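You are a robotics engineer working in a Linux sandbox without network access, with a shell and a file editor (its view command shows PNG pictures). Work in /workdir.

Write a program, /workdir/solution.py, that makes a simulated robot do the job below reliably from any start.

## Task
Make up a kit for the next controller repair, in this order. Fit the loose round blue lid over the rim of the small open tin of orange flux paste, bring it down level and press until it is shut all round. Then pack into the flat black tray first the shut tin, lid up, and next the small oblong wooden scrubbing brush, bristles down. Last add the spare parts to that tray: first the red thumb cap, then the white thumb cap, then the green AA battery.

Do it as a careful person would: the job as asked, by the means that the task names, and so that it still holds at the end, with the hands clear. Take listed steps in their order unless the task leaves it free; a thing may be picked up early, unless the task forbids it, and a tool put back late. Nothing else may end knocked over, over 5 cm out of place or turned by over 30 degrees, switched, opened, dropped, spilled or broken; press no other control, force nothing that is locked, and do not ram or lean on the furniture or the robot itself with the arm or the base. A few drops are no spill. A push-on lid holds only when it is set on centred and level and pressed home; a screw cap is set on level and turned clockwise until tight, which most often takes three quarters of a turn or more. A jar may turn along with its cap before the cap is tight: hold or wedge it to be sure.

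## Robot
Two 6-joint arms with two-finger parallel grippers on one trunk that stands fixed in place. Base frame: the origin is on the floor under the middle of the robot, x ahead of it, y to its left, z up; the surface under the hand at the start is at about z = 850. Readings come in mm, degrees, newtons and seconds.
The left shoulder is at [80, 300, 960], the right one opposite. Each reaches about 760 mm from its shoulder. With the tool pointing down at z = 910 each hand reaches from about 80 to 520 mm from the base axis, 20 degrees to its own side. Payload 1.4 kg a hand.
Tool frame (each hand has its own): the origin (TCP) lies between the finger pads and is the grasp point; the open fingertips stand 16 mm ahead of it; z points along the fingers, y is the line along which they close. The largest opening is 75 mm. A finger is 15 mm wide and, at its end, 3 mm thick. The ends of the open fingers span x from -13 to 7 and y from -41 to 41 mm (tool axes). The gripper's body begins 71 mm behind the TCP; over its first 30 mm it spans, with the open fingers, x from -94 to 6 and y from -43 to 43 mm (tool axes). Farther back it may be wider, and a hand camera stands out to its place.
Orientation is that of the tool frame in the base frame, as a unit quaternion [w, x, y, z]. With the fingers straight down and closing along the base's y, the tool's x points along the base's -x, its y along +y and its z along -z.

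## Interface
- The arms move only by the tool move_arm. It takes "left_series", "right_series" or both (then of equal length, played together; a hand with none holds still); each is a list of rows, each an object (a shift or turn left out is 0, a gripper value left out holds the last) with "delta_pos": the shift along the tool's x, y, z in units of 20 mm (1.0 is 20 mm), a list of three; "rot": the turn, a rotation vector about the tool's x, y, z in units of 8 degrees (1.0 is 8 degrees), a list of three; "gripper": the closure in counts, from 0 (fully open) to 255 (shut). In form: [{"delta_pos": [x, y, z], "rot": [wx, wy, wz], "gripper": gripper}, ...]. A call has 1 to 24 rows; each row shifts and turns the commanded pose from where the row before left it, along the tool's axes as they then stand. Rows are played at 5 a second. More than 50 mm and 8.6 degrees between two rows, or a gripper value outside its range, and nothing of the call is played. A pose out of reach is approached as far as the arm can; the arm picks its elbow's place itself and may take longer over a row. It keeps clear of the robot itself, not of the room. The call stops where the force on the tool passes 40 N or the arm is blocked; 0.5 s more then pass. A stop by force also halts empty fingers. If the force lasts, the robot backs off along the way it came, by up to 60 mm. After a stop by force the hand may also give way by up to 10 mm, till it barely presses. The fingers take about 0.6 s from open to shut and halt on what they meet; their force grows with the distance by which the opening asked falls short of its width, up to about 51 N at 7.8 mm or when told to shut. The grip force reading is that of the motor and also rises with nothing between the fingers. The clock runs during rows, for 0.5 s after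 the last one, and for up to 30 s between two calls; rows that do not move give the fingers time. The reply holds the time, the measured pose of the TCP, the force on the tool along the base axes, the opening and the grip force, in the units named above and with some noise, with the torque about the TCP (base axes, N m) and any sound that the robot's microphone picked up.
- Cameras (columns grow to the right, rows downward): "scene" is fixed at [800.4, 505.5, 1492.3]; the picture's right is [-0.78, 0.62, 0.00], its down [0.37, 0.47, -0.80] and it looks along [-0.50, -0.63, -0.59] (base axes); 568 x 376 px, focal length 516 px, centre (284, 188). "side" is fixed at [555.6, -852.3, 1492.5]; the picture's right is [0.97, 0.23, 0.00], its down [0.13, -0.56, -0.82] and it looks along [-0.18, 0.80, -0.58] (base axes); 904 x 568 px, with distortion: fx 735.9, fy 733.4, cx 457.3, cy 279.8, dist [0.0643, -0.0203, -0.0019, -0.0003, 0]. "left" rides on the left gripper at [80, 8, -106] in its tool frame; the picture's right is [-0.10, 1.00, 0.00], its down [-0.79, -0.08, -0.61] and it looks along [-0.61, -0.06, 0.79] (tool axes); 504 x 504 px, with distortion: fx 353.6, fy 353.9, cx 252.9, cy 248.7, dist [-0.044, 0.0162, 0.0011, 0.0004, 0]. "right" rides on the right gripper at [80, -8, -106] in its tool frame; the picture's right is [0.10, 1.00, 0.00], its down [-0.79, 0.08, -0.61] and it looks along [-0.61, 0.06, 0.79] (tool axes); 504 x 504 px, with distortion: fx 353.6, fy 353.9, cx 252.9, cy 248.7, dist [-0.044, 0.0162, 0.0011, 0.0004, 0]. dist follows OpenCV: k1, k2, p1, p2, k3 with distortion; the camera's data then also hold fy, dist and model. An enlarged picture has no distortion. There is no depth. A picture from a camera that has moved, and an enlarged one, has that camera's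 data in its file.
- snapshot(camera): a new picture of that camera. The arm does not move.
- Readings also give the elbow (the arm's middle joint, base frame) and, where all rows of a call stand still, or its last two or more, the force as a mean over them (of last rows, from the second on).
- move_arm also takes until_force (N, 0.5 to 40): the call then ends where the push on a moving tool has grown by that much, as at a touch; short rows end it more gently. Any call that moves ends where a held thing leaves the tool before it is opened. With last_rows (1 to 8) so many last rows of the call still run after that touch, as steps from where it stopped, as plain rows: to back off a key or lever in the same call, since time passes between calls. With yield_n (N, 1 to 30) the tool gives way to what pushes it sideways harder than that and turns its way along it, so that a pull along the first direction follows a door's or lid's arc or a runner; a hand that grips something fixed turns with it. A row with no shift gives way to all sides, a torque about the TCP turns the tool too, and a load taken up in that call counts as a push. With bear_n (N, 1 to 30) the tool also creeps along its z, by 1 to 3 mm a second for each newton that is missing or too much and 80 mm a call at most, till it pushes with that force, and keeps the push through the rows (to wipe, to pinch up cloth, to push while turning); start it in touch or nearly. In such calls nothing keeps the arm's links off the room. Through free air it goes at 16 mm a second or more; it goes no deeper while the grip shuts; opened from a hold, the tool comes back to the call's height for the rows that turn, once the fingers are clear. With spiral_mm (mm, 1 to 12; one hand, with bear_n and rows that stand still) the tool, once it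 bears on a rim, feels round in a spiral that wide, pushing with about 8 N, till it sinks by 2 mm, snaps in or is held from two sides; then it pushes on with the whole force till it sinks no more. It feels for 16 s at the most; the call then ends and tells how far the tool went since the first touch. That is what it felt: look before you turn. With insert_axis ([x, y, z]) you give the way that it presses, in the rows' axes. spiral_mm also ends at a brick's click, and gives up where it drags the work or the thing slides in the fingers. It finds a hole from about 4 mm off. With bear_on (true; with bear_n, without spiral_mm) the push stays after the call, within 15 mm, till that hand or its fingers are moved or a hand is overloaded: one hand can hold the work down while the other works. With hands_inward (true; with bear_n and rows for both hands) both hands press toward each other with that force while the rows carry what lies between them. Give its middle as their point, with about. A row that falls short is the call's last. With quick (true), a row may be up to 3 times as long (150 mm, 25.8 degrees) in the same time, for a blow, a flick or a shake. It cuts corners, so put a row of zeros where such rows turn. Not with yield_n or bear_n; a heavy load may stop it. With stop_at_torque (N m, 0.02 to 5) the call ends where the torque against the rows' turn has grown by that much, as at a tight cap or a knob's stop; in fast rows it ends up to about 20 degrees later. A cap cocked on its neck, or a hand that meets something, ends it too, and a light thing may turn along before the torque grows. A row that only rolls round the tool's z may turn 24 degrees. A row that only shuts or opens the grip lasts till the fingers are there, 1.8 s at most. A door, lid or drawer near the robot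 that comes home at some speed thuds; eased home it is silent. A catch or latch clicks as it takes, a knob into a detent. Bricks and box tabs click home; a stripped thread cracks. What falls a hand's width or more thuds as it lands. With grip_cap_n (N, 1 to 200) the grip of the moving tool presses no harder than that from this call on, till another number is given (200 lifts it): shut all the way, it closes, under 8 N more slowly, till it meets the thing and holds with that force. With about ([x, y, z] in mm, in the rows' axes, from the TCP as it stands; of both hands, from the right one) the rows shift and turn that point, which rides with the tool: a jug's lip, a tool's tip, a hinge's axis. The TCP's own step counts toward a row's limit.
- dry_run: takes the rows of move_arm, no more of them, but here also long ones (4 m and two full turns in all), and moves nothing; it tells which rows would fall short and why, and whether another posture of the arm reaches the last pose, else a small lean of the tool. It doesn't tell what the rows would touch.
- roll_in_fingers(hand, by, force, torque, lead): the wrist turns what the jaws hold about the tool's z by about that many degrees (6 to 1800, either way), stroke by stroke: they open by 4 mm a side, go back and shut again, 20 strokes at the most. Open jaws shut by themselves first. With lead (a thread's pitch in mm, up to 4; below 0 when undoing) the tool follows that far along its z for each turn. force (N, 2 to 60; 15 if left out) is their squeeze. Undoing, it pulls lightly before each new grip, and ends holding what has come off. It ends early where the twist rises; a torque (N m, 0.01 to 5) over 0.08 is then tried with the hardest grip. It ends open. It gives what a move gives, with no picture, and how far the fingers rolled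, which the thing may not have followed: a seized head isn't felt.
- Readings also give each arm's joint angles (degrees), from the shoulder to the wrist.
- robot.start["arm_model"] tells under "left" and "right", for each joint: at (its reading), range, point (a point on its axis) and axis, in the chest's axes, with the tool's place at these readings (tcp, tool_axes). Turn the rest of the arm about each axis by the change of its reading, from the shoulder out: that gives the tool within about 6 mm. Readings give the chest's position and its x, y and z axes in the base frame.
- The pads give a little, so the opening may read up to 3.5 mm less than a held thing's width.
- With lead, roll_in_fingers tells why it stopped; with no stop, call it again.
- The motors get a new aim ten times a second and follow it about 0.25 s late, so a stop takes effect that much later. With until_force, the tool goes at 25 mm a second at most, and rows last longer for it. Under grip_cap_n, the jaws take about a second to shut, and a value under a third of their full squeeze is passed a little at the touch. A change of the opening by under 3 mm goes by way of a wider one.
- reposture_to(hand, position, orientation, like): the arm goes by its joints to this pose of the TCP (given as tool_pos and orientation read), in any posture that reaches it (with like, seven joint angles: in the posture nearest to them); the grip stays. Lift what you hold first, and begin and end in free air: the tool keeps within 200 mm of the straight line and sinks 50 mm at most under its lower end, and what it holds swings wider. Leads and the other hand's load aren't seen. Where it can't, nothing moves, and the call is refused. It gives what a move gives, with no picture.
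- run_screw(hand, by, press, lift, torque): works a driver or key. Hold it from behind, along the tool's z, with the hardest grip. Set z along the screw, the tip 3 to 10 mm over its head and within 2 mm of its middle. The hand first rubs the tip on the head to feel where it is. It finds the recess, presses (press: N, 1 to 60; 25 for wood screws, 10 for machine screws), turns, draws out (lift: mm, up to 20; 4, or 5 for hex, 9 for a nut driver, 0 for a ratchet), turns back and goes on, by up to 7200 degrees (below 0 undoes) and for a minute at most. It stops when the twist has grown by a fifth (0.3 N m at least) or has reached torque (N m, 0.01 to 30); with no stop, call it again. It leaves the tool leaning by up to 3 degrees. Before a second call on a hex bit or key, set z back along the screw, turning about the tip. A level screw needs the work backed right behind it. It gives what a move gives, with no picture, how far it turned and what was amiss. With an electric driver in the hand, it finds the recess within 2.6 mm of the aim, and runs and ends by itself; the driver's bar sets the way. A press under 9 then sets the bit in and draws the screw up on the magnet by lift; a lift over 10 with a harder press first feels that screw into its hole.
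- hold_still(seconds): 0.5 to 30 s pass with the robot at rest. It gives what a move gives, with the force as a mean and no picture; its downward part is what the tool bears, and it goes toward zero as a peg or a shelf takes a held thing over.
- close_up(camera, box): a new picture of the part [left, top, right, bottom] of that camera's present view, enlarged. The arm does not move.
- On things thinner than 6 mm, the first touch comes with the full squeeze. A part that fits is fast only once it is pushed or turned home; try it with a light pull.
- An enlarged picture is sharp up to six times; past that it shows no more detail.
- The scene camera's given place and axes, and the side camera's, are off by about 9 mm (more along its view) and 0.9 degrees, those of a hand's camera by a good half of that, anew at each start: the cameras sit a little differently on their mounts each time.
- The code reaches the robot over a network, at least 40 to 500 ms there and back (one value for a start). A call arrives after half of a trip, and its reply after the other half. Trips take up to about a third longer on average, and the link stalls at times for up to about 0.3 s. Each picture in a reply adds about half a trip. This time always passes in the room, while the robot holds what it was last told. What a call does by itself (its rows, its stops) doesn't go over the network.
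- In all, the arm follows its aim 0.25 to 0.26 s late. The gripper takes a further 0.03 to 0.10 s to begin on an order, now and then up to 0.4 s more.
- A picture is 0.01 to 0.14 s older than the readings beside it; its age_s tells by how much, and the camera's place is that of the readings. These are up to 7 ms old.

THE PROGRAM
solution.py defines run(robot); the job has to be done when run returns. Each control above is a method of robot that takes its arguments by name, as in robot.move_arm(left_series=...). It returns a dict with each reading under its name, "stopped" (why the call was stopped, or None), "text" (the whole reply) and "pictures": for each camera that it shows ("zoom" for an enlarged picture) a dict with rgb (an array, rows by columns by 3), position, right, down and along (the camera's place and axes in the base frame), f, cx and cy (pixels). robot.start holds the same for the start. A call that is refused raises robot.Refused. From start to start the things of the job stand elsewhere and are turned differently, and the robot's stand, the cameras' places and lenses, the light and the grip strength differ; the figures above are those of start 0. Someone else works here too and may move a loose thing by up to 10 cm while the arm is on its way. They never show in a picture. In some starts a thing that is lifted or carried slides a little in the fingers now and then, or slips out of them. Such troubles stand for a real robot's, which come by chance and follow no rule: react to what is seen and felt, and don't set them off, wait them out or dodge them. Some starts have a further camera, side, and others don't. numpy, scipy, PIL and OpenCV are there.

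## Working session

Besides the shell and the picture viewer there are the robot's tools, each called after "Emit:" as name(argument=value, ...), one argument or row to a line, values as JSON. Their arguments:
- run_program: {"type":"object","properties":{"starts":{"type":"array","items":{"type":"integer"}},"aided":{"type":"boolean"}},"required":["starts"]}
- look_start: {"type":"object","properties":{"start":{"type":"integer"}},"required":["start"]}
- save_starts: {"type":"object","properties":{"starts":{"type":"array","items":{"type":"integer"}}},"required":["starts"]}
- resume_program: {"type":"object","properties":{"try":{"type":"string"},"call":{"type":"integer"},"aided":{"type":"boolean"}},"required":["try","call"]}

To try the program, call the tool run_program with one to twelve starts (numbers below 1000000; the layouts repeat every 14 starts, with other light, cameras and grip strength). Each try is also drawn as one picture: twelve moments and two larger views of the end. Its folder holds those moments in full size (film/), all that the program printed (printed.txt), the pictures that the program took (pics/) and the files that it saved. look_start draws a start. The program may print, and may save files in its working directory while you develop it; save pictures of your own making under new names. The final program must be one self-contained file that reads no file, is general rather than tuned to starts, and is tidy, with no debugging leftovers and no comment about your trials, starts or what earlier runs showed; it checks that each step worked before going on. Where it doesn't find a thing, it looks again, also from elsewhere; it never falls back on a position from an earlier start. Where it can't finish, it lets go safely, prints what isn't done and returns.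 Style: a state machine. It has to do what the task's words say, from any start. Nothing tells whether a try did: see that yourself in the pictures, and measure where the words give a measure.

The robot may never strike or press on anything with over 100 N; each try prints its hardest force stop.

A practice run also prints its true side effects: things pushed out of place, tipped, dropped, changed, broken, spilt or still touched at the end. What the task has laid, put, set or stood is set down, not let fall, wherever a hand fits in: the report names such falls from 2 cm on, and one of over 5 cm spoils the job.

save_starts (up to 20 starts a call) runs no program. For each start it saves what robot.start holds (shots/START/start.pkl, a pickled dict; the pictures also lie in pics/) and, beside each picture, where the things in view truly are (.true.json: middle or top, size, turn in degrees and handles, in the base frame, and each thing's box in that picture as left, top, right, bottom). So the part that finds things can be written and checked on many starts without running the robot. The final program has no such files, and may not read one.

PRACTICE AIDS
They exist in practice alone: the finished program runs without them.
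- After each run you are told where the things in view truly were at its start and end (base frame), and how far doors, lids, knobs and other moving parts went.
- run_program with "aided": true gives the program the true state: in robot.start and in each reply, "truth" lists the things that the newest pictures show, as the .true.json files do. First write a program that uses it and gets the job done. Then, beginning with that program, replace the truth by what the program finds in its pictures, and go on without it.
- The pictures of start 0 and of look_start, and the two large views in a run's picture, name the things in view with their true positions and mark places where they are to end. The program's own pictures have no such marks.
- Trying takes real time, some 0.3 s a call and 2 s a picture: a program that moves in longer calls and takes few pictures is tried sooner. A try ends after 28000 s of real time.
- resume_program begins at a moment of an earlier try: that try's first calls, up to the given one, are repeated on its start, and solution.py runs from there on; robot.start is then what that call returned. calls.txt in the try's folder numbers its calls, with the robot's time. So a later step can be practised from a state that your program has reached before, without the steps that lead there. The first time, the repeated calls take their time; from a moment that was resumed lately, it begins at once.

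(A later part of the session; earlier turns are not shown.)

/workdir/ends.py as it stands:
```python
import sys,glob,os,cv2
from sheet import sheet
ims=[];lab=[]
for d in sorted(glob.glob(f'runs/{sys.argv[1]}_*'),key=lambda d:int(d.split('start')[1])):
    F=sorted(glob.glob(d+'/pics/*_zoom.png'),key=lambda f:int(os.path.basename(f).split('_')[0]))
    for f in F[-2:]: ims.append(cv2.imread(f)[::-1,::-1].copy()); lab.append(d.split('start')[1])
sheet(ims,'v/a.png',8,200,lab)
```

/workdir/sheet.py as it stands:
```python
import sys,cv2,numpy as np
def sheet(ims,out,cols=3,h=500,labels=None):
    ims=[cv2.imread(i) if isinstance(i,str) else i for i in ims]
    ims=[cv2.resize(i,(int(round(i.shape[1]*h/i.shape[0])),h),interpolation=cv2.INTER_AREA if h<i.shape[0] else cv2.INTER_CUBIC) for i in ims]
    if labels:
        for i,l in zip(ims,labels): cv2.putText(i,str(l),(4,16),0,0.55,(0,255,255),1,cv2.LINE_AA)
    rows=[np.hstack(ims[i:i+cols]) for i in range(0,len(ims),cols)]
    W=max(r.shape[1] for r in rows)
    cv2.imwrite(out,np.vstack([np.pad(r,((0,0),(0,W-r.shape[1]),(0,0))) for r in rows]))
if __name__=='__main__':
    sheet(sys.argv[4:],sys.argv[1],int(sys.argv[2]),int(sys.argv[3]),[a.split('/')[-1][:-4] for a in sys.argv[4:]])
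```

View /workdir/v/a.png

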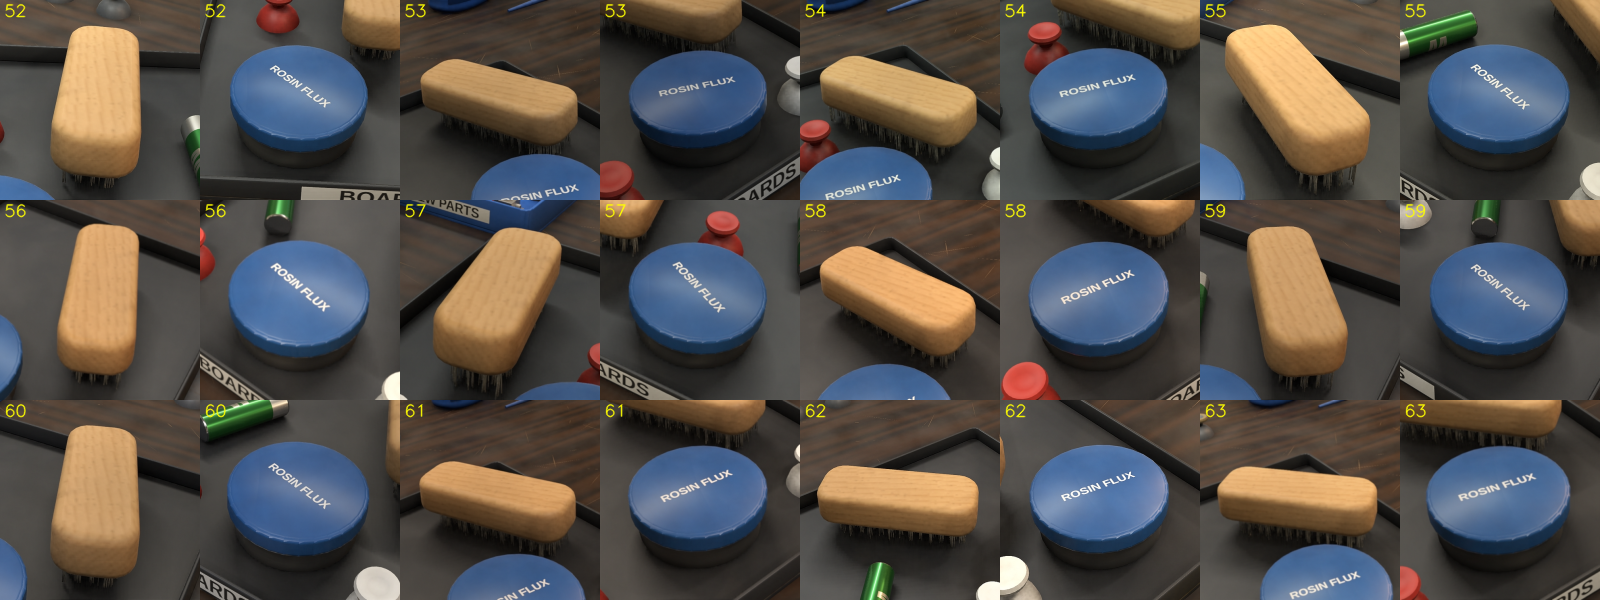

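View /workdir/runs/028_start52/film.png

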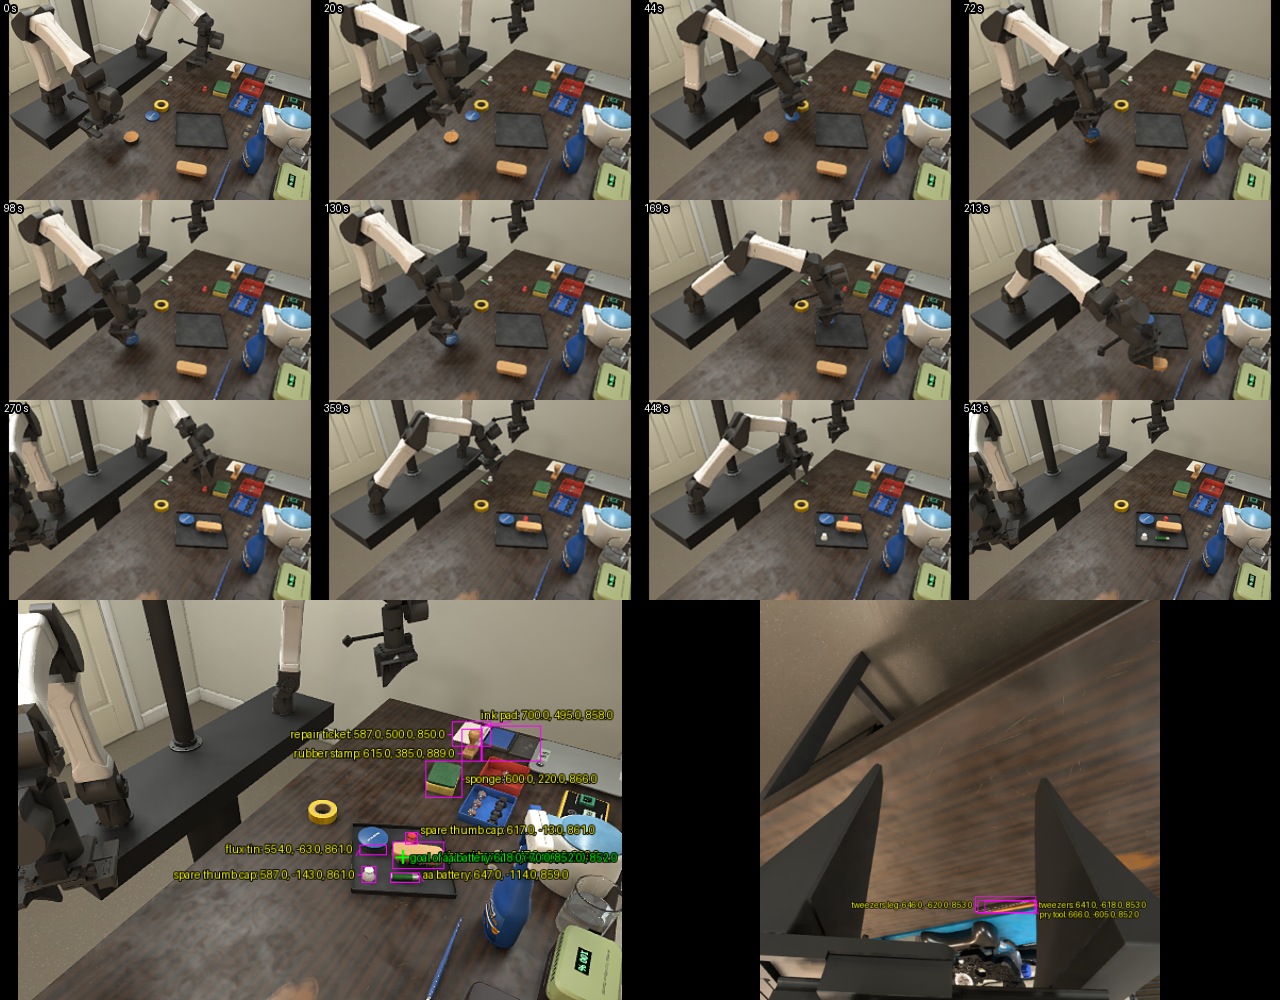

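Emit:
run_program(
  starts=[44,49,64,65,66,67,68,69,70,71,72,73],
)

```text
start 44: the program ran to its end; ended at 420 s after 253 calls; force stops 0; side effects: none; picture: runs/029_start44/film.png
truly, at the start (base frame, mm): flux tin middle [454.0, -277.0, 859.0], turned -33.0 degrees; board tray top [570.0, 30.0, 852.0], turned -90.0 degrees; board brush middle [555.0, -193.0, 867.0], turned 11.0 degrees; spare thumb cap middle [458.0, 177.0, 859.0], turned 23.0 degrees; spare thumb cap middle [309.0, 148.0, 859.0], turned -167.0 degrees; aa battery middle [359.0, 50.0, 857.0], turned 176.0 degrees; sponge middle [600.0, 220.0, 866.0]; rubber stamp middle [615.0, 385.0, 889.0], turned -90.0 degrees; repair ticket middle [587.0, 500.0, 850.0], turned -90.0 degrees; new joystick module middle [696.0, 210.0, 863.0], turned -90.0 degrees; scrap tray middle [720.0, 300.0, 867.0], turned -90.0 degrees; board tray middle [570.0, 30.0, 856.0], turned -90.0 degrees; worn joystick module middle [723.0, 283.0, 863.0], turned -50.0 degrees; worn joystick module middle [723.0, 322.0, 863.0], turned -90.0 degrees; new joystick module middle [696.0, 172.0, 863.0], turned -90.0 degrees; ink pad middle [700.0, 495.0, 858.0], turned -90.0 degrees
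truly, at the end (base frame, mm): flux tin middle [525.0, 40.0, 861.0], turned 3.0 degrees; board tray top [570.0, 30.0, 852.0], turned -90.0 degrees; board brush middle [590.0, -1.0, 869.0], turned 29.0 degrees; spare thumb cap middle [508.0, 88.0, 861.0], turned -19.0 degrees; spare thumb cap middle [505.0, -28.0, 861.0], turned 180.0 degrees; aa battery middle [601.0, 87.0, 859.0], turned 158.0 degrees; repair ticket middle [587.0, 500.0, 850.0], turned -90.0 degrees; rubber stamp middle [615.0, 385.0, 889.0], turned -90.0 degrees; tweezers middle [641.0, -618.0, 853.0], turned -90.0 degrees; ink pad middle [700.0, 495.0, 858.0], turned -90.0 degrees; tweezers leg middle [646.0, -620.0, 853.0], turned to -0.0 degrees (shut 0.0, open 4.0); sponge middle [600.0, 220.0, 866.0]; pry tool middle [666.0, -605.0, 852.0], turned -94.0 degrees
truly, parts that move: tweezers leg turns from 0 (shut) to 4 (open) degrees: -0 at the start, -0 to -0 on the way, -0 at the end; flux remover spray trigger turns from 0 (shut) to 20 (open) degrees: -0 at the start, -0 to -0 on the way, -0 at the end
The kit is made up.

start 49: the program ran to its end; ended at 501 s after 307 calls; force stops 0; side effects: none; picture: runs/029_start49/film.png
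truly, at the start (base frame, mm): flux tin middle [458.0, -204.0, 859.0], turned 44.0 degrees; board tray top [620.0, 30.0, 852.0], turned -90.0 degrees; board brush middle [561.0, -241.0, 867.0], turned 91.0 degrees; spare thumb cap middle [483.0, 181.0, 859.0], turned 72.0 degrees; spare thumb cap middle [399.0, 106.0, 859.0], turned -49.0 degrees; aa battery middle [466.0, 100.0, 857.0], turned -146.0 degrees; flux tin lid middle [470.0, -110.0, 854.0], turned -90.0 degrees; sponge middle [650.0, 220.0, 866.0]; insulating tape middle [470.0, -40.0, 859.0], turned -90.0 degrees; rubber stamp middle [665.0, 385.0, 889.0], turned -90.0 degrees; repair ticket middle [637.0, 500.0, 850.0], turned -90.0 degrees; board tray middle [620.0, 30.0, 856.0], turned -90.0 degrees; new joystick module middle [746.0, 210.0, 863.0], turned -90.0 degrees; new joystick module middle [746.0, 172.0, 863.0], turned -90.0 degrees; scrap tray middle [770.0, 300.0, 867.0], turned -90.0 degrees; worn joystick module middle [773.0, 283.0, 863.0], turned -50.0 degrees
truly, at the end (base frame, mm): flux tin middle [577.0, 54.0, 861.0], turned 62.0 degrees; board tray top [620.0, 31.0, 852.0], turned -90.0 degrees; board brush middle [630.0, -21.0, 869.0], turned 24.0 degrees; spare thumb cap middle [653.0, 76.0, 861.0], turned 53.0 degrees; spare thumb cap middle [561.0, -17.0, 861.0], turned -53.0 degrees; aa battery middle [652.0, 36.0, 859.0], turned 170.0 degrees; repair ticket middle [637.0, 500.0, 850.0], turned -90.0 degrees; rubber stamp middle [665.0, 385.0, 889.0], turned -90.0 degrees; tweezers middle [691.0, -618.0, 853.0], turned -90.0 degrees; tweezers leg middle [696.0, -620.0, 853.0], turned to -0.0 degrees (shut 0.0, open 4.0); ink pad middle [750.0, 495.0, 858.0], turned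 -90.0 degrees
truly, parts that move: tweezers leg turns from 0 (shut) to 4 (open) degrees: -0 at the start, -0 to -0 on the way, -0 at the end; flux remover spray trigger turns from 0 (shut) to 20 (open) degrees: -0 at the start, -0 to -0 on the way, -0 at the end
The kit is made up.

start 64: the program ran to its end; ended at 426 s after 247 calls; force stops 0; side effects: none; picture: runs/029_start64/film.png
truly, at the start (base frame, mm): flux tin middle [514.0, -327.0, 859.0], turned 174.0 degrees; board tray top [620.0, -70.0, 852.0], turned -90.0 degrees; board brush middle [723.0, -351.0, 867.0], turned -129.0 degrees; spare thumb cap middle [576.0, 135.0, 859.0], turned 137.0 degrees; spare thumb cap middle [350.0, 24.0, 859.0], turned 150.0 degrees; aa battery middle [474.0, -70.0, 857.0], turned 31.0 degrees; repair ticket middle [637.0, 400.0, 850.0], turned -90.0 degrees; rubber stamp middle [665.0, 285.0, 889.0], turned -90.0 degrees; sponge middle [650.0, 120.0, 866.0]; ink pad middle [750.0, 395.0, 858.0], turned -90.0 degrees; worn joystick module middle [773.0, 222.0, 863.0], turned -90.0 degrees; scrap tray middle [770.0, 200.0, 867.0], turned -90.0 degrees; worn joystick module middle [773.0, 183.0, 863.0], turned -50.0 degrees; new joystick module middle [746.0, 110.0, 863.0], turned -90.0 degrees; flux tin lid middle [470.0, -210.0, 854.0], turned -90.0 degrees; new joystick module middle [746.0, 72.0, 863.0], turned -90.0 degrees
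truly, at the end (base frame, mm): flux tin middle [575.0, -81.0, 861.0], turned -159.0 degrees; board tray top [620.0, -70.0, 852.0], turned -90.0 degrees; board brush middle [660.0, -39.0, 869.0], turned -119.0 degrees; spare thumb cap middle [559.0, -15.0, 861.0], turned 120.0 degrees; spare thumb cap middle [617.0, -130.0, 861.0], turned 138.0 degrees; aa battery middle [606.0, -28.0, 859.0], turned 28.0 degrees; repair ticket middle [637.0, 400.0, 850.0], turned -90.0 degrees; insulating tape middle [470.0, -140.0, 859.0], turned -90.0 degrees; rubber stamp middle [665.0, 285.0, 889.0], turned -90.0 degrees
truly, parts that move: flux remover spray trigger turns from 0 (shut) to 20 (open) degrees: -0 at the start, -0 to -0 on the way, -0 at the end; battery charger right release latch turns from 0 (shut) to 12 (open) degrees: -0 at the start, -0 to -0 on the way, -0 at the end
The kit is made up.

start 65: the program ran to its end; ended at 557 s after 268 calls; force stops 0; side effects: none; picture: runs/029_start65/film.png
truly, at the start (base frame, mm): flux tin middle [520.0, -378.0, 859.0], turned -118.0 degrees; board tray top [651.0, -106.0, 852.0], turned -95.0 degrees; board brush middle [698.0, -350.0, 867.0], turned -156.0 degrees; spare thumb cap middle [477.0, 152.0, 859.0], turned -156.0 degrees; spare thumb cap middle [347.0, 62.0, 859.0], turned -164.0 degrees; aa battery middle [386.0, 12.0, 857.0], turned 172.0 degrees; repair ticket middle [637.0, 400.0, 850.0], turned -90.0 degrees; rubber stamp middle [665.0, 285.0, 889.0], turned -90.0 degrees; sponge middle [650.0, 120.0, 866.0]; ink pad middle [750.0, 395.0, 858.0], turned -90.0 degrees; worn joystick module middle [773.0, 222.0, 863.0], turned -90.0 degrees; scrap tray middle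 [770.0, 200.0, 867.0], turned -90.0 degrees; worn joystick module middle [773.0, 183.0, 863.0], turned -50.0 degrees; new joystick module middle [746.0, 110.0, 863.0], turned -90.0 degrees; flux tin lid middle [470.0, -210.0, 854.0], turned -90.0 degrees; new joystick module middle [746.0, 72.0, 863.0], turned -90.0 degrees
truly, at the end (base frame, mm): flux tin middle [603.0, -129.0, 861.0], turned -89.0 degrees; board tray top [651.0, -106.0, 852.0], turned -95.0 degrees; board brush middle [682.0, -140.0, 869.0], turned -150.0 degrees; spare thumb cap middle [652.0, -101.0, 861.0], turned 178.0 degrees; spare thumb cap middle [646.0, -50.0, 861.0], turned -179.0 degrees; aa battery middle [608.0, -59.0, 859.0], turned -132.0 degrees; repair ticket middle [637.0, 400.0, 850.0], turned -90.0 degrees; insulating tape middle [470.0, -140.0, 859.0], turned -90.0 degrees; rubber stamp middle [665.0, 285.0, 889.0], turned -90.0 degrees
truly, parts that move: tweezers leg turns from 0 (shut) to 4 (open) degrees: -0 at the start, -0 to -0 on the way, -0 at the end; flux remover spray trigger turns from 0 (shut) to 20 (open) degrees: -0 at the start, -0 to -0 on the way, -0 at the end; battery charger right release latch turns from 0 (shut) to 12 (open) degrees: -0 at the start, -0 to -0 on the way, -0 at the end; ultrasonic cleaner start button slides from 0 (shut) to 2 (open) mm: -0 at the start, -0 to -0 on the way, -0 at the end
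The kit is made up.

start 66: the program ran to its end; ended at 520 s after 294 calls; force stops 0; side effects: none; picture: runs/029_start66/film.png
truly, at the start (base frame, mm): flux tin middle [425.0, -255.0, 859.0], turned 40.0 degrees; board tray top [618.0, -70.0, 852.0], turned -61.0 degrees; board brush middle [673.0, -261.0, 867.0], turned -160.0 degrees; spare thumb cap middle [527.0, 186.0, 859.0], turned -53.0 degrees; spare thumb cap middle [341.0, 171.0, 859.0], turned 120.0 degrees; aa battery middle [336.0, 126.0, 857.0], turned 163.0 degrees; sponge middle [600.0, 220.0, 866.0]; flux tin lid middle [420.0, -110.0, 854.0], turned -90.0 degrees; rubber stamp middle [615.0, 385.0, 889.0], turned -90.0 degrees; repair ticket middle [587.0, 500.0, 850.0], turned -90.0 degrees; insulating tape middle [420.0, -40.0, 859.0], turned -90.0 degrees; new joystick module middle [696.0, 210.0, 863.0], turned -90.0 degrees; scrap tray middle [720.0, 300.0, 867.0], turned -90.0 degrees; worn joystick module middle [723.0, 283.0, 863.0], turned -50.0 degrees; worn joystick module middle [723.0, 322.0, 863.0], turned -90.0 degrees; new joystick module middle [696.0, 172.0, 863.0], turned -90.0 degrees
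truly, at the end (base frame, mm): flux tin middle [554.0, -66.0, 861.0], turned 67.0 degrees; board tray top [618.0, -70.0, 852.0], turned -61.0 degrees; board brush middle [638.0, -65.0, 869.0], turned -158.0 degrees; spare thumb cap middle [604.0, -18.0, 861.0], turned -84.0 degrees; spare thumb cap middle [573.0, -117.0, 861.0], turned 80.0 degrees; aa battery middle [635.0, -111.0, 859.0], turned -163.0 degrees; repair ticket middle [587.0, 500.0, 850.0], turned -90.0 degrees; rubber stamp middle [615.0, 385.0, 889.0], turned -90.0 degrees; ink pad middle [700.0, 495.0, 858.0], turned -90.0 degrees; tweezers middle [641.0, -618.0, 853.0], turned -90.0 degrees; tweezers leg middle [646.0, -620.0, 853.0], turned to -0.0 degrees (shut 0.0, open 4.0); sponge middle [600.0, 220.0, 866.0]; pry tool middle [666.0, -605.0, 852.0], turned -94.0 degrees
truly, parts that move: flux remover spray trigger turns from 0 (shut) to 20 (open) degrees: -0 at the start, -0 to -0 on the way, -0 at the end; battery charger right release latch turns from 0 (shut) to 12 (open) degrees: -0 at the start, -0 to -0 on the way, -0 at the end; ultrasonic cleaner start button slides from 0 (shut) to 2 (open) mm: -0 at the start, -0 to -0 on the way, -0 at the end; tweezers leg turns from 0 (shut) to 4 (open) degrees: -0 at the start, -0 to -0 on the way, -0 at the end
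GRASP: the right arm was stopped: stopped in row 7 (right hand): the held thing left the tool; the commanded pose is now the measured one
GRASP: the right arm was stopped: stopped in row 7 (right hand): the held thing left the tool; the commanded pose is now the measured one
The kit is made up.

start 67: the program ran to its end; ended at 481 s after 272 calls; force stops 0; side effects: none; picture: runs/029_start67/film.png
truly, at the start (base frame, mm): flux tin middle [453.0, -259.0, 859.0], turned -123.0 degrees; board tray top [620.0, -20.0, 852.0], turned -90.0 degrees; board brush middle [582.0, -185.0, 867.0], turned -32.0 degrees; spare thumb cap middle [554.0, 120.0, 859.0], turned 86.0 degrees; spare thumb cap middle [362.0, 101.0, 859.0], turned 11.0 degrees; aa battery middle [389.0, -19.0, 857.0], turned 134.0 degrees; flux tin lid middle [470.0, -160.0, 854.0], turned -90.0 degrees; insulating tape middle [470.0, -90.0, 859.0], turned -90.0 degrees; rubber stamp middle [665.0, 335.0, 889.0], turned -90.0 degrees; sponge middle [650.0, 170.0, 866.0]; repair ticket middle [637.0, 450.0, 850.0], turned -90.0 degrees; board tray middle [620.0, -20.0, 856.0], turned -90.0 degrees; ink pad middle [750.0, 445.0, 858.0], turned -90.0 degrees; new joystick module middle [746.0, 160.0, 863.0], turned -90.0 degrees; scrap tray middle [770.0, 250.0, 867.0], turned -90.0 degrees; worn joystick module middle [773.0, 272.0, 863.0], turned -90.0 degrees
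truly, at the end (base frame, mm): flux tin middle [575.0, -30.0, 861.0], turned -98.0 degrees; board tray top [620.0, -20.0, 852.0], turned -90.0 degrees; board brush middle [651.0, -59.0, 869.0], turned 21.0 degrees; spare thumb cap middle [560.0, 24.0, 861.0], turned 63.0 degrees; spare thumb cap middle [555.0, -79.0, 861.0], turned 10.0 degrees; aa battery middle [618.0, 36.0, 859.0], turned 153.0 degrees; repair ticket middle [637.0, 450.0, 850.0], turned -90.0 degrees; rubber stamp middle [665.0, 335.0, 889.0], turned -90.0 degrees; ink pad middle [750.0, 445.0, 858.0], turned -90.0 degrees; insulating tape middle [470.0, -90.0, 859.0], turned -90.0 degrees
truly, parts that move: flux remover spray trigger turns from 0 (shut) to 20 (open) degrees: -0 at the start, -0 to -0 on the way, -0 at the end
GRASP: the right arm was stopped: stopped in row 7 (right hand): the held thing left the tool; the commanded pose is now the measured one
The kit is made up.

start 68: the program ran to its end; ended at 527 s after 248 calls; force stops 0; side effects: none; picture: runs/029_start68/film.png
truly, at the start (base frame, mm): flux tin middle [495.0, -203.0, 859.0], turned -27.0 degrees; board tray top [640.0, -2.0, 852.0], turned 85.0 degrees; board brush middle [687.0, -161.0, 867.0], turned -163.0 degrees; spare thumb cap middle [569.0, 208.0, 859.0], turned 171.0 degrees; spare thumb cap middle [391.0, 55.0, 859.0], turned -154.0 degrees; aa battery middle [372.0, 179.0, 857.0], turned 143.0 degrees; flux tin lid middle [470.0, -110.0, 854.0], turned -90.0 degrees; sponge middle [650.0, 220.0, 866.0]; insulating tape middle [470.0, -40.0, 859.0], turned -90.0 degrees; rubber stamp middle [665.0, 385.0, 889.0], turned -90.0 degrees; repair ticket middle [637.0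, 500.0, 850.0], turned -90.0 degrees; new joystick module middle [746.0, 210.0, 863.0], turned -90.0 degrees; new joystick module middle [746.0, 172.0, 863.0], turned -90.0 degrees; scrap tray middle [770.0, 300.0, 867.0], turned -90.0 degrees; worn joystick module middle [773.0, 322.0, 863.0], turned -90.0 degrees; board tray middle [640.0, -2.0, 856.0], turned 85.0 degrees
truly, at the end (base frame, mm): flux tin middle [595.0, -10.0, 861.0], turned -13.0 degrees; board tray top [640.0, -2.0, 852.0], turned 85.0 degrees; board brush middle [659.0, -44.0, 869.0], turned -158.0 degrees; spare thumb cap middle [584.0, 48.0, 861.0], turned 157.0 degrees; spare thumb cap middle [574.0, -64.0, 861.0], turned -144.0 degrees; aa battery middle [636.0, 48.0, 859.0], turned 156.0 degrees; repair ticket middle [637.0, 500.0, 850.0], turned -90.0 degrees; rubber stamp middle [665.0, 385.0, 889.0], turned -90.0 degrees; tweezers middle [691.0, -618.0, 853.0], turned -90.0 degrees
truly, parts that move: tweezers leg turns from 0 (shut) to 4 (open) degrees: -0 at the start, -0 to -0 on the way, -0 at the end; flux remover spray trigger turns from 0 (shut) to 20 (open) degrees: -0 at the start, -0 to -0 on the way, -0 at the end; ultrasonic cleaner start button slides from 0 (shut) to 2 (open) mm: -0 at the start, -0 to -0 on the way, -0 at the end
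The kit is made up.

start 69: the program ran to its end; ended at 532 s after 287 calls; force stops 0; side effects: none; picture: runs/029_start69/film.png
truly, at the start (base frame, mm): flux tin middle [453.0, -303.0, 859.0], turned -139.0 degrees; board tray top [620.0, -20.0, 852.0], turned -90.0 degrees; board brush middle [744.0, -189.0, 867.0], turned 10.0 degrees; spare thumb cap middle [560.0, 186.0, 859.0], turned -152.0 degrees; spare thumb cap middle [416.0, 121.0, 859.0], turned 100.0 degrees; aa battery middle [354.0, 115.0, 857.0], turned -71.0 degrees; rubber stamp middle [665.0, 335.0, 889.0], turned -90.0 degrees; sponge middle [650.0, 170.0, 866.0]; repair ticket middle [637.0, 450.0, 850.0], turned -90.0 degrees; ink pad middle [750.0, 445.0, 858.0], turned -90.0 degrees; new joystick module middle [746.0, 160.0, 863.0], turned -90.0 degrees; scrap tray middle [770.0, 250.0, 867.0], turned -90.0 degrees; worn joystick module middle [773.0, 272.0, 863.0], turned -90.0 degrees; worn joystick module middle [773.0, 233.0, 863.0], turned -50.0 degrees; tweezers middle [691.0, -668.0, 853.0], turned -90.0 degrees; board tray middle [620.0, -20.0, 856.0], turned -90.0 degrees
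truly, at the end (base frame, mm): flux tin middle [576.0, -30.0, 861.0], turned -112.0 degrees; board tray top [620.0, -20.0, 852.0], turned -90.0 degrees; board brush middle [665.0, -49.0, 869.0], turned 38.0 degrees; spare thumb cap middle [560.0, 27.0, 861.0], turned -172.0 degrees; spare thumb cap middle [546.0, -79.0, 861.0], turned 76.0 degrees; aa battery middle [604.0, 36.0, 859.0], turned -26.0 degrees; repair ticket middle [637.0, 450.0, 850.0], turned -90.0 degrees; rubber stamp middle [665.0, 335.0, 889.0], turned -90.0 degrees; insulating tape middle [470.0, -90.0, 859.0], turned -90.0 degrees; tweezers middle [691.0, -668.0, 853.0], turned -90.0 degrees
truly, parts that move: tweezers leg turns from 0 (shut) to 4 (open) degrees: -0 at the start, -0 to -0 on the way, -0 at the end; flux remover spray trigger turns from 0 (shut) to 20 (open) degrees: -0 at the start, -0 to -0 on the way, -0 at the end; ultrasonic cleaner start button slides from 0 (shut) to 2 (open) mm: -0 at the start, -0 to -0 on the way, -0 at the end
CARRY: the left arm was stopped: stopped in row 17 (left hand): the held thing left the tool; the commanded pose is now the measured one
The kit is made up.

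start 70: the program ran to its end; ended at 409 s after 256 calls; force stops 0; side effects: none; picture: runs/029_start70/film.png
truly, at the start (base frame, mm): flux tin middle [450.0, -295.0, 859.0], turned -56.0 degrees; board tray top [570.0, -20.0, 852.0], turned -90.0 degrees; board brush middle [559.0, -334.0, 867.0], turned 6.0 degrees; spare thumb cap middle [464.0, 147.0, 859.0], turned -167.0 degrees; spare thumb cap middle [382.0, 129.0, 859.0], turned -121.0 degrees; aa battery middle [308.0, 100.0, 857.0], turned -125.0 degrees; rubber stamp middle [615.0, 335.0, 889.0], turned -90.0 degrees; sponge middle [600.0, 170.0, 866.0]; repair ticket middle [587.0, 450.0, 850.0], turned -90.0 degrees; ink pad middle [700.0, 445.0, 858.0], turned -90.0 degrees; scrap tray middle [720.0, 250.0, 867.0], turned -90.0 degrees; worn joystick module middle [723.0, 272.0, 863.0], turned -90.0 degrees; new joystick module middle [696.0, 160.0, 863.0], turned -90.0 degrees; new joystick module middle [696.0, 122.0, 863.0], turned -90.0 degrees; tweezers middle [641.0, -668.0, 853.0], turned -90.0 degrees; tweezers leg middle [646.0, -670.0, 853.0], turned to -0.0 degrees (shut 0.0, open 4.0)
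truly, at the end (base frame, mm): flux tin middle [523.0, -31.0, 861.0], turned -24.0 degrees; board tray top [570.0, -20.0, 852.0], turned -90.0 degrees; board brush middle [599.0, -60.0, 869.0], turned 24.0 degrees; spare thumb cap middle [507.0, 26.0, 861.0], turned -177.0 degrees; spare thumb cap middle [546.0, 27.0, 861.0], turned -125.0 degrees; aa battery middle [596.0, 4.0, 859.0], turned -150.0 degrees; repair ticket middle [587.0, 450.0, 850.0], turned -90.0 degrees; rubber stamp middle [615.0, 335.0, 889.0], turned -90.0 degrees; ink pad middle [700.0, 445.0, 858.0], turned -90.0 degrees; tweezers middle [641.0, -668.0, 853.0], turned -90.0 degrees; tweezers leg middle [646.0, -670.0, 853.0], turned to -0.0 degrees (shut 0.0, open 4.0); pry tool middle [666.0, -655.0, 852.0], turned -94.0 degrees; insulating tape middle [420.0, -90.0, 859.0], turned -90.0 degrees; sponge middle [600.0, 170.0, 866.0]
truly, parts that move: tweezers leg turns from 0 (shut) to 4 (open) degrees: -0 at the start, -0 to -0 on the way, -0 at the end; flux remover spray trigger turns from 0 (shut) to 20 (open) degrees: -0 at the start, -0 to -0 on the way, -0 at the end
The kit is made up.

start 71: the program ran to its end; ended at 397 s after 272 calls; force stops 0; side effects: none; picture: runs/029_start71/film.png
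truly, at the start (base frame, mm): flux tin middle [519.0, -337.0, 859.0], turned -62.0 degrees; board tray top [620.0, -70.0, 852.0], turned -90.0 degrees; board brush middle [690.0, -353.0, 867.0], turned -41.0 degrees; spare thumb cap middle [512.0, 68.0, 859.0], turned -49.0 degrees; spare thumb cap middle [450.0, 26.0, 859.0], turned 134.0 degrees; aa battery middle [352.0, -54.0, 857.0], turned -126.0 degrees; repair ticket middle [637.0, 400.0, 850.0], turned -90.0 degrees; rubber stamp middle [665.0, 285.0, 889.0], turned -90.0 degrees; sponge middle [650.0, 120.0, 866.0]; ink pad middle [750.0, 395.0, 858.0], turned -90.0 degrees; worn joystick module middle [773.0, 222.0, 863.0], turned -90.0 degrees; scrap tray middle [770.0, 200.0, 867.0], turned -90.0 degrees; worn joystick module middle [773.0, 183.0, 863.0], turned -50.0 degrees; new joystick module middle [746.0, 110.0, 863.0], turned -90.0 degrees; flux tin lid middle [470.0, -210.0, 854.0], turned -90.0 degrees; new joystick module middle [746.0, 72.0, 863.0], turned -90.0 degrees
truly, at the end (base frame, mm): flux tin middle [573.0, -89.0, 861.0], turned -38.0 degrees; board tray top [620.0, -70.0, 852.0], turned -90.0 degrees; board brush middle [638.0, -20.0, 869.0], turned 11.0 degrees; spare thumb cap middle [558.0, -16.0, 861.0], turned -45.0 degrees; spare thumb cap middle [633.0, -80.0, 861.0], turned 114.0 degrees; aa battery middle [634.0, -115.0, 859.0], turned -162.0 degrees; repair ticket middle [637.0, 400.0, 850.0], turned -90.0 degrees; insulating tape middle [470.0, -140.0, 859.0], turned -90.0 degrees; rubber stamp middle [665.0, 285.0, 889.0], turned -90.0 degrees
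truly, parts that move: flux remover spray trigger turns from 0 (shut) to 20 (open) degrees: -0 at the start, -0 to -0 on the way, -0 at the end; battery charger right release latch turns from 0 (shut) to 12 (open) degrees: -0 at the start, -0 to -0 on the way, -0 at the end
The kit is made up.

start 72: the program ran to its end; ended at 444 s after 252 calls; force stops 0; side effects: none; picture: runs/029_start72/film.png
truly, at the start (base frame, mm): flux tin middle [454.0, -277.0, 859.0], turned -33.0 degrees; board tray top [570.0, 30.0, 852.0], turned -90.0 degrees; board brush middle [555.0, -193.0, 867.0], turned 11.0 degrees; spare thumb cap middle [458.0, 177.0, 859.0], turned 23.0 degrees; spare thumb cap middle [309.0, 148.0, 859.0], turned -167.0 degrees; aa battery middle [359.0, 50.0, 857.0], turned 176.0 degrees; sponge middle [600.0, 220.0, 866.0]; rubber stamp middle [615.0, 385.0, 889.0], turned -90.0 degrees; repair ticket middle [587.0, 500.0, 850.0], turned -90.0 degrees; new joystick module middle [696.0, 210.0, 863.0], turned -90.0 degrees; scrap tray middle [720.0, 300.0, 867.0], turned -90.0 degrees; board tray middle [570.0, 30.0, 856.0], turned -90.0 degrees; worn joystick module middle [723.0, 283.0, 863.0], turned -50.0 degrees; worn joystick module middle [723.0, 322.0, 863.0], turned -90.0 degrees; new joystick module middle [696.0, 172.0, 863.0], turned -90.0 degrees; ink pad middle [700.0, 495.0, 858.0], turned -90.0 degrees
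truly, at the end (base frame, mm): flux tin middle [530.0, 38.0, 861.0], turned -2.0 degrees; board tray top [570.0, 30.0, 852.0], turned -90.0 degrees; board brush middle [586.0, -9.0, 869.0], turned 15.0 degrees; spare thumb cap middle [508.0, 76.0, 861.0], turned -4.0 degrees; spare thumb cap middle [503.0, -21.0, 861.0], turned 151.0 degrees; aa battery middle [619.0, 82.0, 859.0], turned 158.0 degrees; repair ticket middle [587.0, 500.0, 850.0], turned -90.0 degrees; rubber stamp middle [615.0, 385.0, 889.0], turned -90.0 degrees; tweezers middle [641.0, -618.0, 853.0], turned -90.0 degrees; ink pad middle [700.0, 495.0, 858.0], turned -90.0 degrees; tweezers leg middle [646.0, -620.0, 853.0], turned to -0.0 degrees (shut 0.0, open 4.0); sponge middle [600.0, 220.0, 866.0]; pry tool middle [666.0, -605.0, 852.0], turned -94.0 degrees
truly, parts that move: flux remover spray trigger turns from 0 (shut) to 20 (open) degrees: -0 at the start, -0 to -0 on the way, -0 at the end; tweezers leg turns from 0 (shut) to 4 (open) degrees: -0 at the start, -0 to -0 on the way, -0 at the end
The kit is made up.

start 73: the program ran to its end; ended at 415 s after 239 calls; force stops 0; side effects: none; picture: runs/029_start73/film.png
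truly, at the start (base frame, mm): flux tin middle [512.0, -178.0, 859.0], turned 131.0 degrees; board tray top [570.0, -20.0, 852.0], turned -90.0 degrees; board brush middle [510.0, -286.0, 867.0], turned 7.0 degrees; spare thumb cap middle [458.0, 118.0, 859.0], turned -40.0 degrees; spare thumb cap middle [368.0, 77.0, 859.0], turned 70.0 degrees; aa battery middle [371.0, 19.0, 857.0], turned -139.0 degrees; flux tin lid middle [420.0, -160.0, 854.0], turned -90.0 degrees; insulating tape middle [420.0, -90.0, 859.0], turned -90.0 degrees; rubber stamp middle [615.0, 335.0, 889.0], turned -90.0 degrees; sponge middle [600.0, 170.0, 866.0]; repair ticket middle [587.0, 450.0, 850.0], turned -90.0 degrees; ink pad middle [700.0, 445.0, 858.0], turned -90.0 degrees; scrap tray middle [720.0, 250.0, 867.0], turned -90.0 degrees; worn joystick module middle [723.0, 272.0, 863.0], turned -90.0 degrees; new joystick module middle [696.0, 160.0, 863.0], turned -90.0 degrees; worn joystick module middle [723.0, 233.0, 863.0], turned -50.0 degrees
truly, at the end (base frame, mm): flux tin middle [523.0, -53.0, 861.0], turned 145.0 degrees; board tray top [570.0, -20.0, 852.0], turned -90.0 degrees; board brush middle [572.0, 16.0, 869.0], turned 31.0 degrees; spare thumb cap middle [507.0, 25.0, 861.0], turned -46.0 degrees; spare thumb cap middle [599.0, -31.0, 861.0], turned 62.0 degrees; aa battery middle [601.0, -63.0, 859.0], turned -158.0 degrees; repair ticket middle [587.0, 450.0, 850.0], turned -90.0 degrees; rubber stamp middle [615.0, 335.0, 889.0], turned -90.0 degrees; ink pad middle [700.0, 445.0, 858.0], turned -90.0 degrees; tweezers middle [641.0, -668.0, 853.0], turned -90.0 degrees; tweezers leg middle [646.0, -670.0, 853.0], turned to -0.0 degrees (shut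 0.0, open 4.0); insulating tape middle [420.0, -90.0, 859.0], turned -90.0 degrees; pry tool middle [666.0, -655.0, 852.0], turned -94.0 degrees; sponge middle [600.0, 170.0, 866.0]
truly, parts that move: flux remover spray trigger turns from 0 (shut) to 20 (open) degrees: -0 at the start, -0 to -0 on the way, -0 at the end; ultrasonic cleaner start button slides from 0 (shut) to 2 (open) mm: -0 at the start, -0 to -0 on the way, -0 at the end; tweezers leg turns from 0 (shut) to 4 (open) degrees: -0 at the start, -0 to -0 on the way, -0 at the end
The kit is made up.
```

```bash
cd /workdir && python3 ends.py 029 && cp v/a.png v/b.png && cat > zs.py <<'E'
import sys,glob,os,cv2,numpy as np
from sheet import sheet
ims=[];lab=[]; C=18
for r in sys.argv[1:]:
    F=sorted(glob.glob(f'runs/{r}/pics/*_zoom.png'),key=lambda f:int(os.path.basename(f).split('_')[0]))
    for f in F: ims.append(cv2.resize(cv2.imread(f)[::-1,::-1],(100,100),interpolation=cv2.INTER_AREA)); lab.append(r.split('start')[1]+':'+os.path.basename(f)[:3])
    while len(ims)%C: ims.append(np.zeros((100,100,3),np.uint8)); lab.append('')
sheet(ims,'v/a.png',C,100,lab)
E
python3 zs.py 029_start49 029_start66 029_start67 029_start69
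```

```text
(no output)
```

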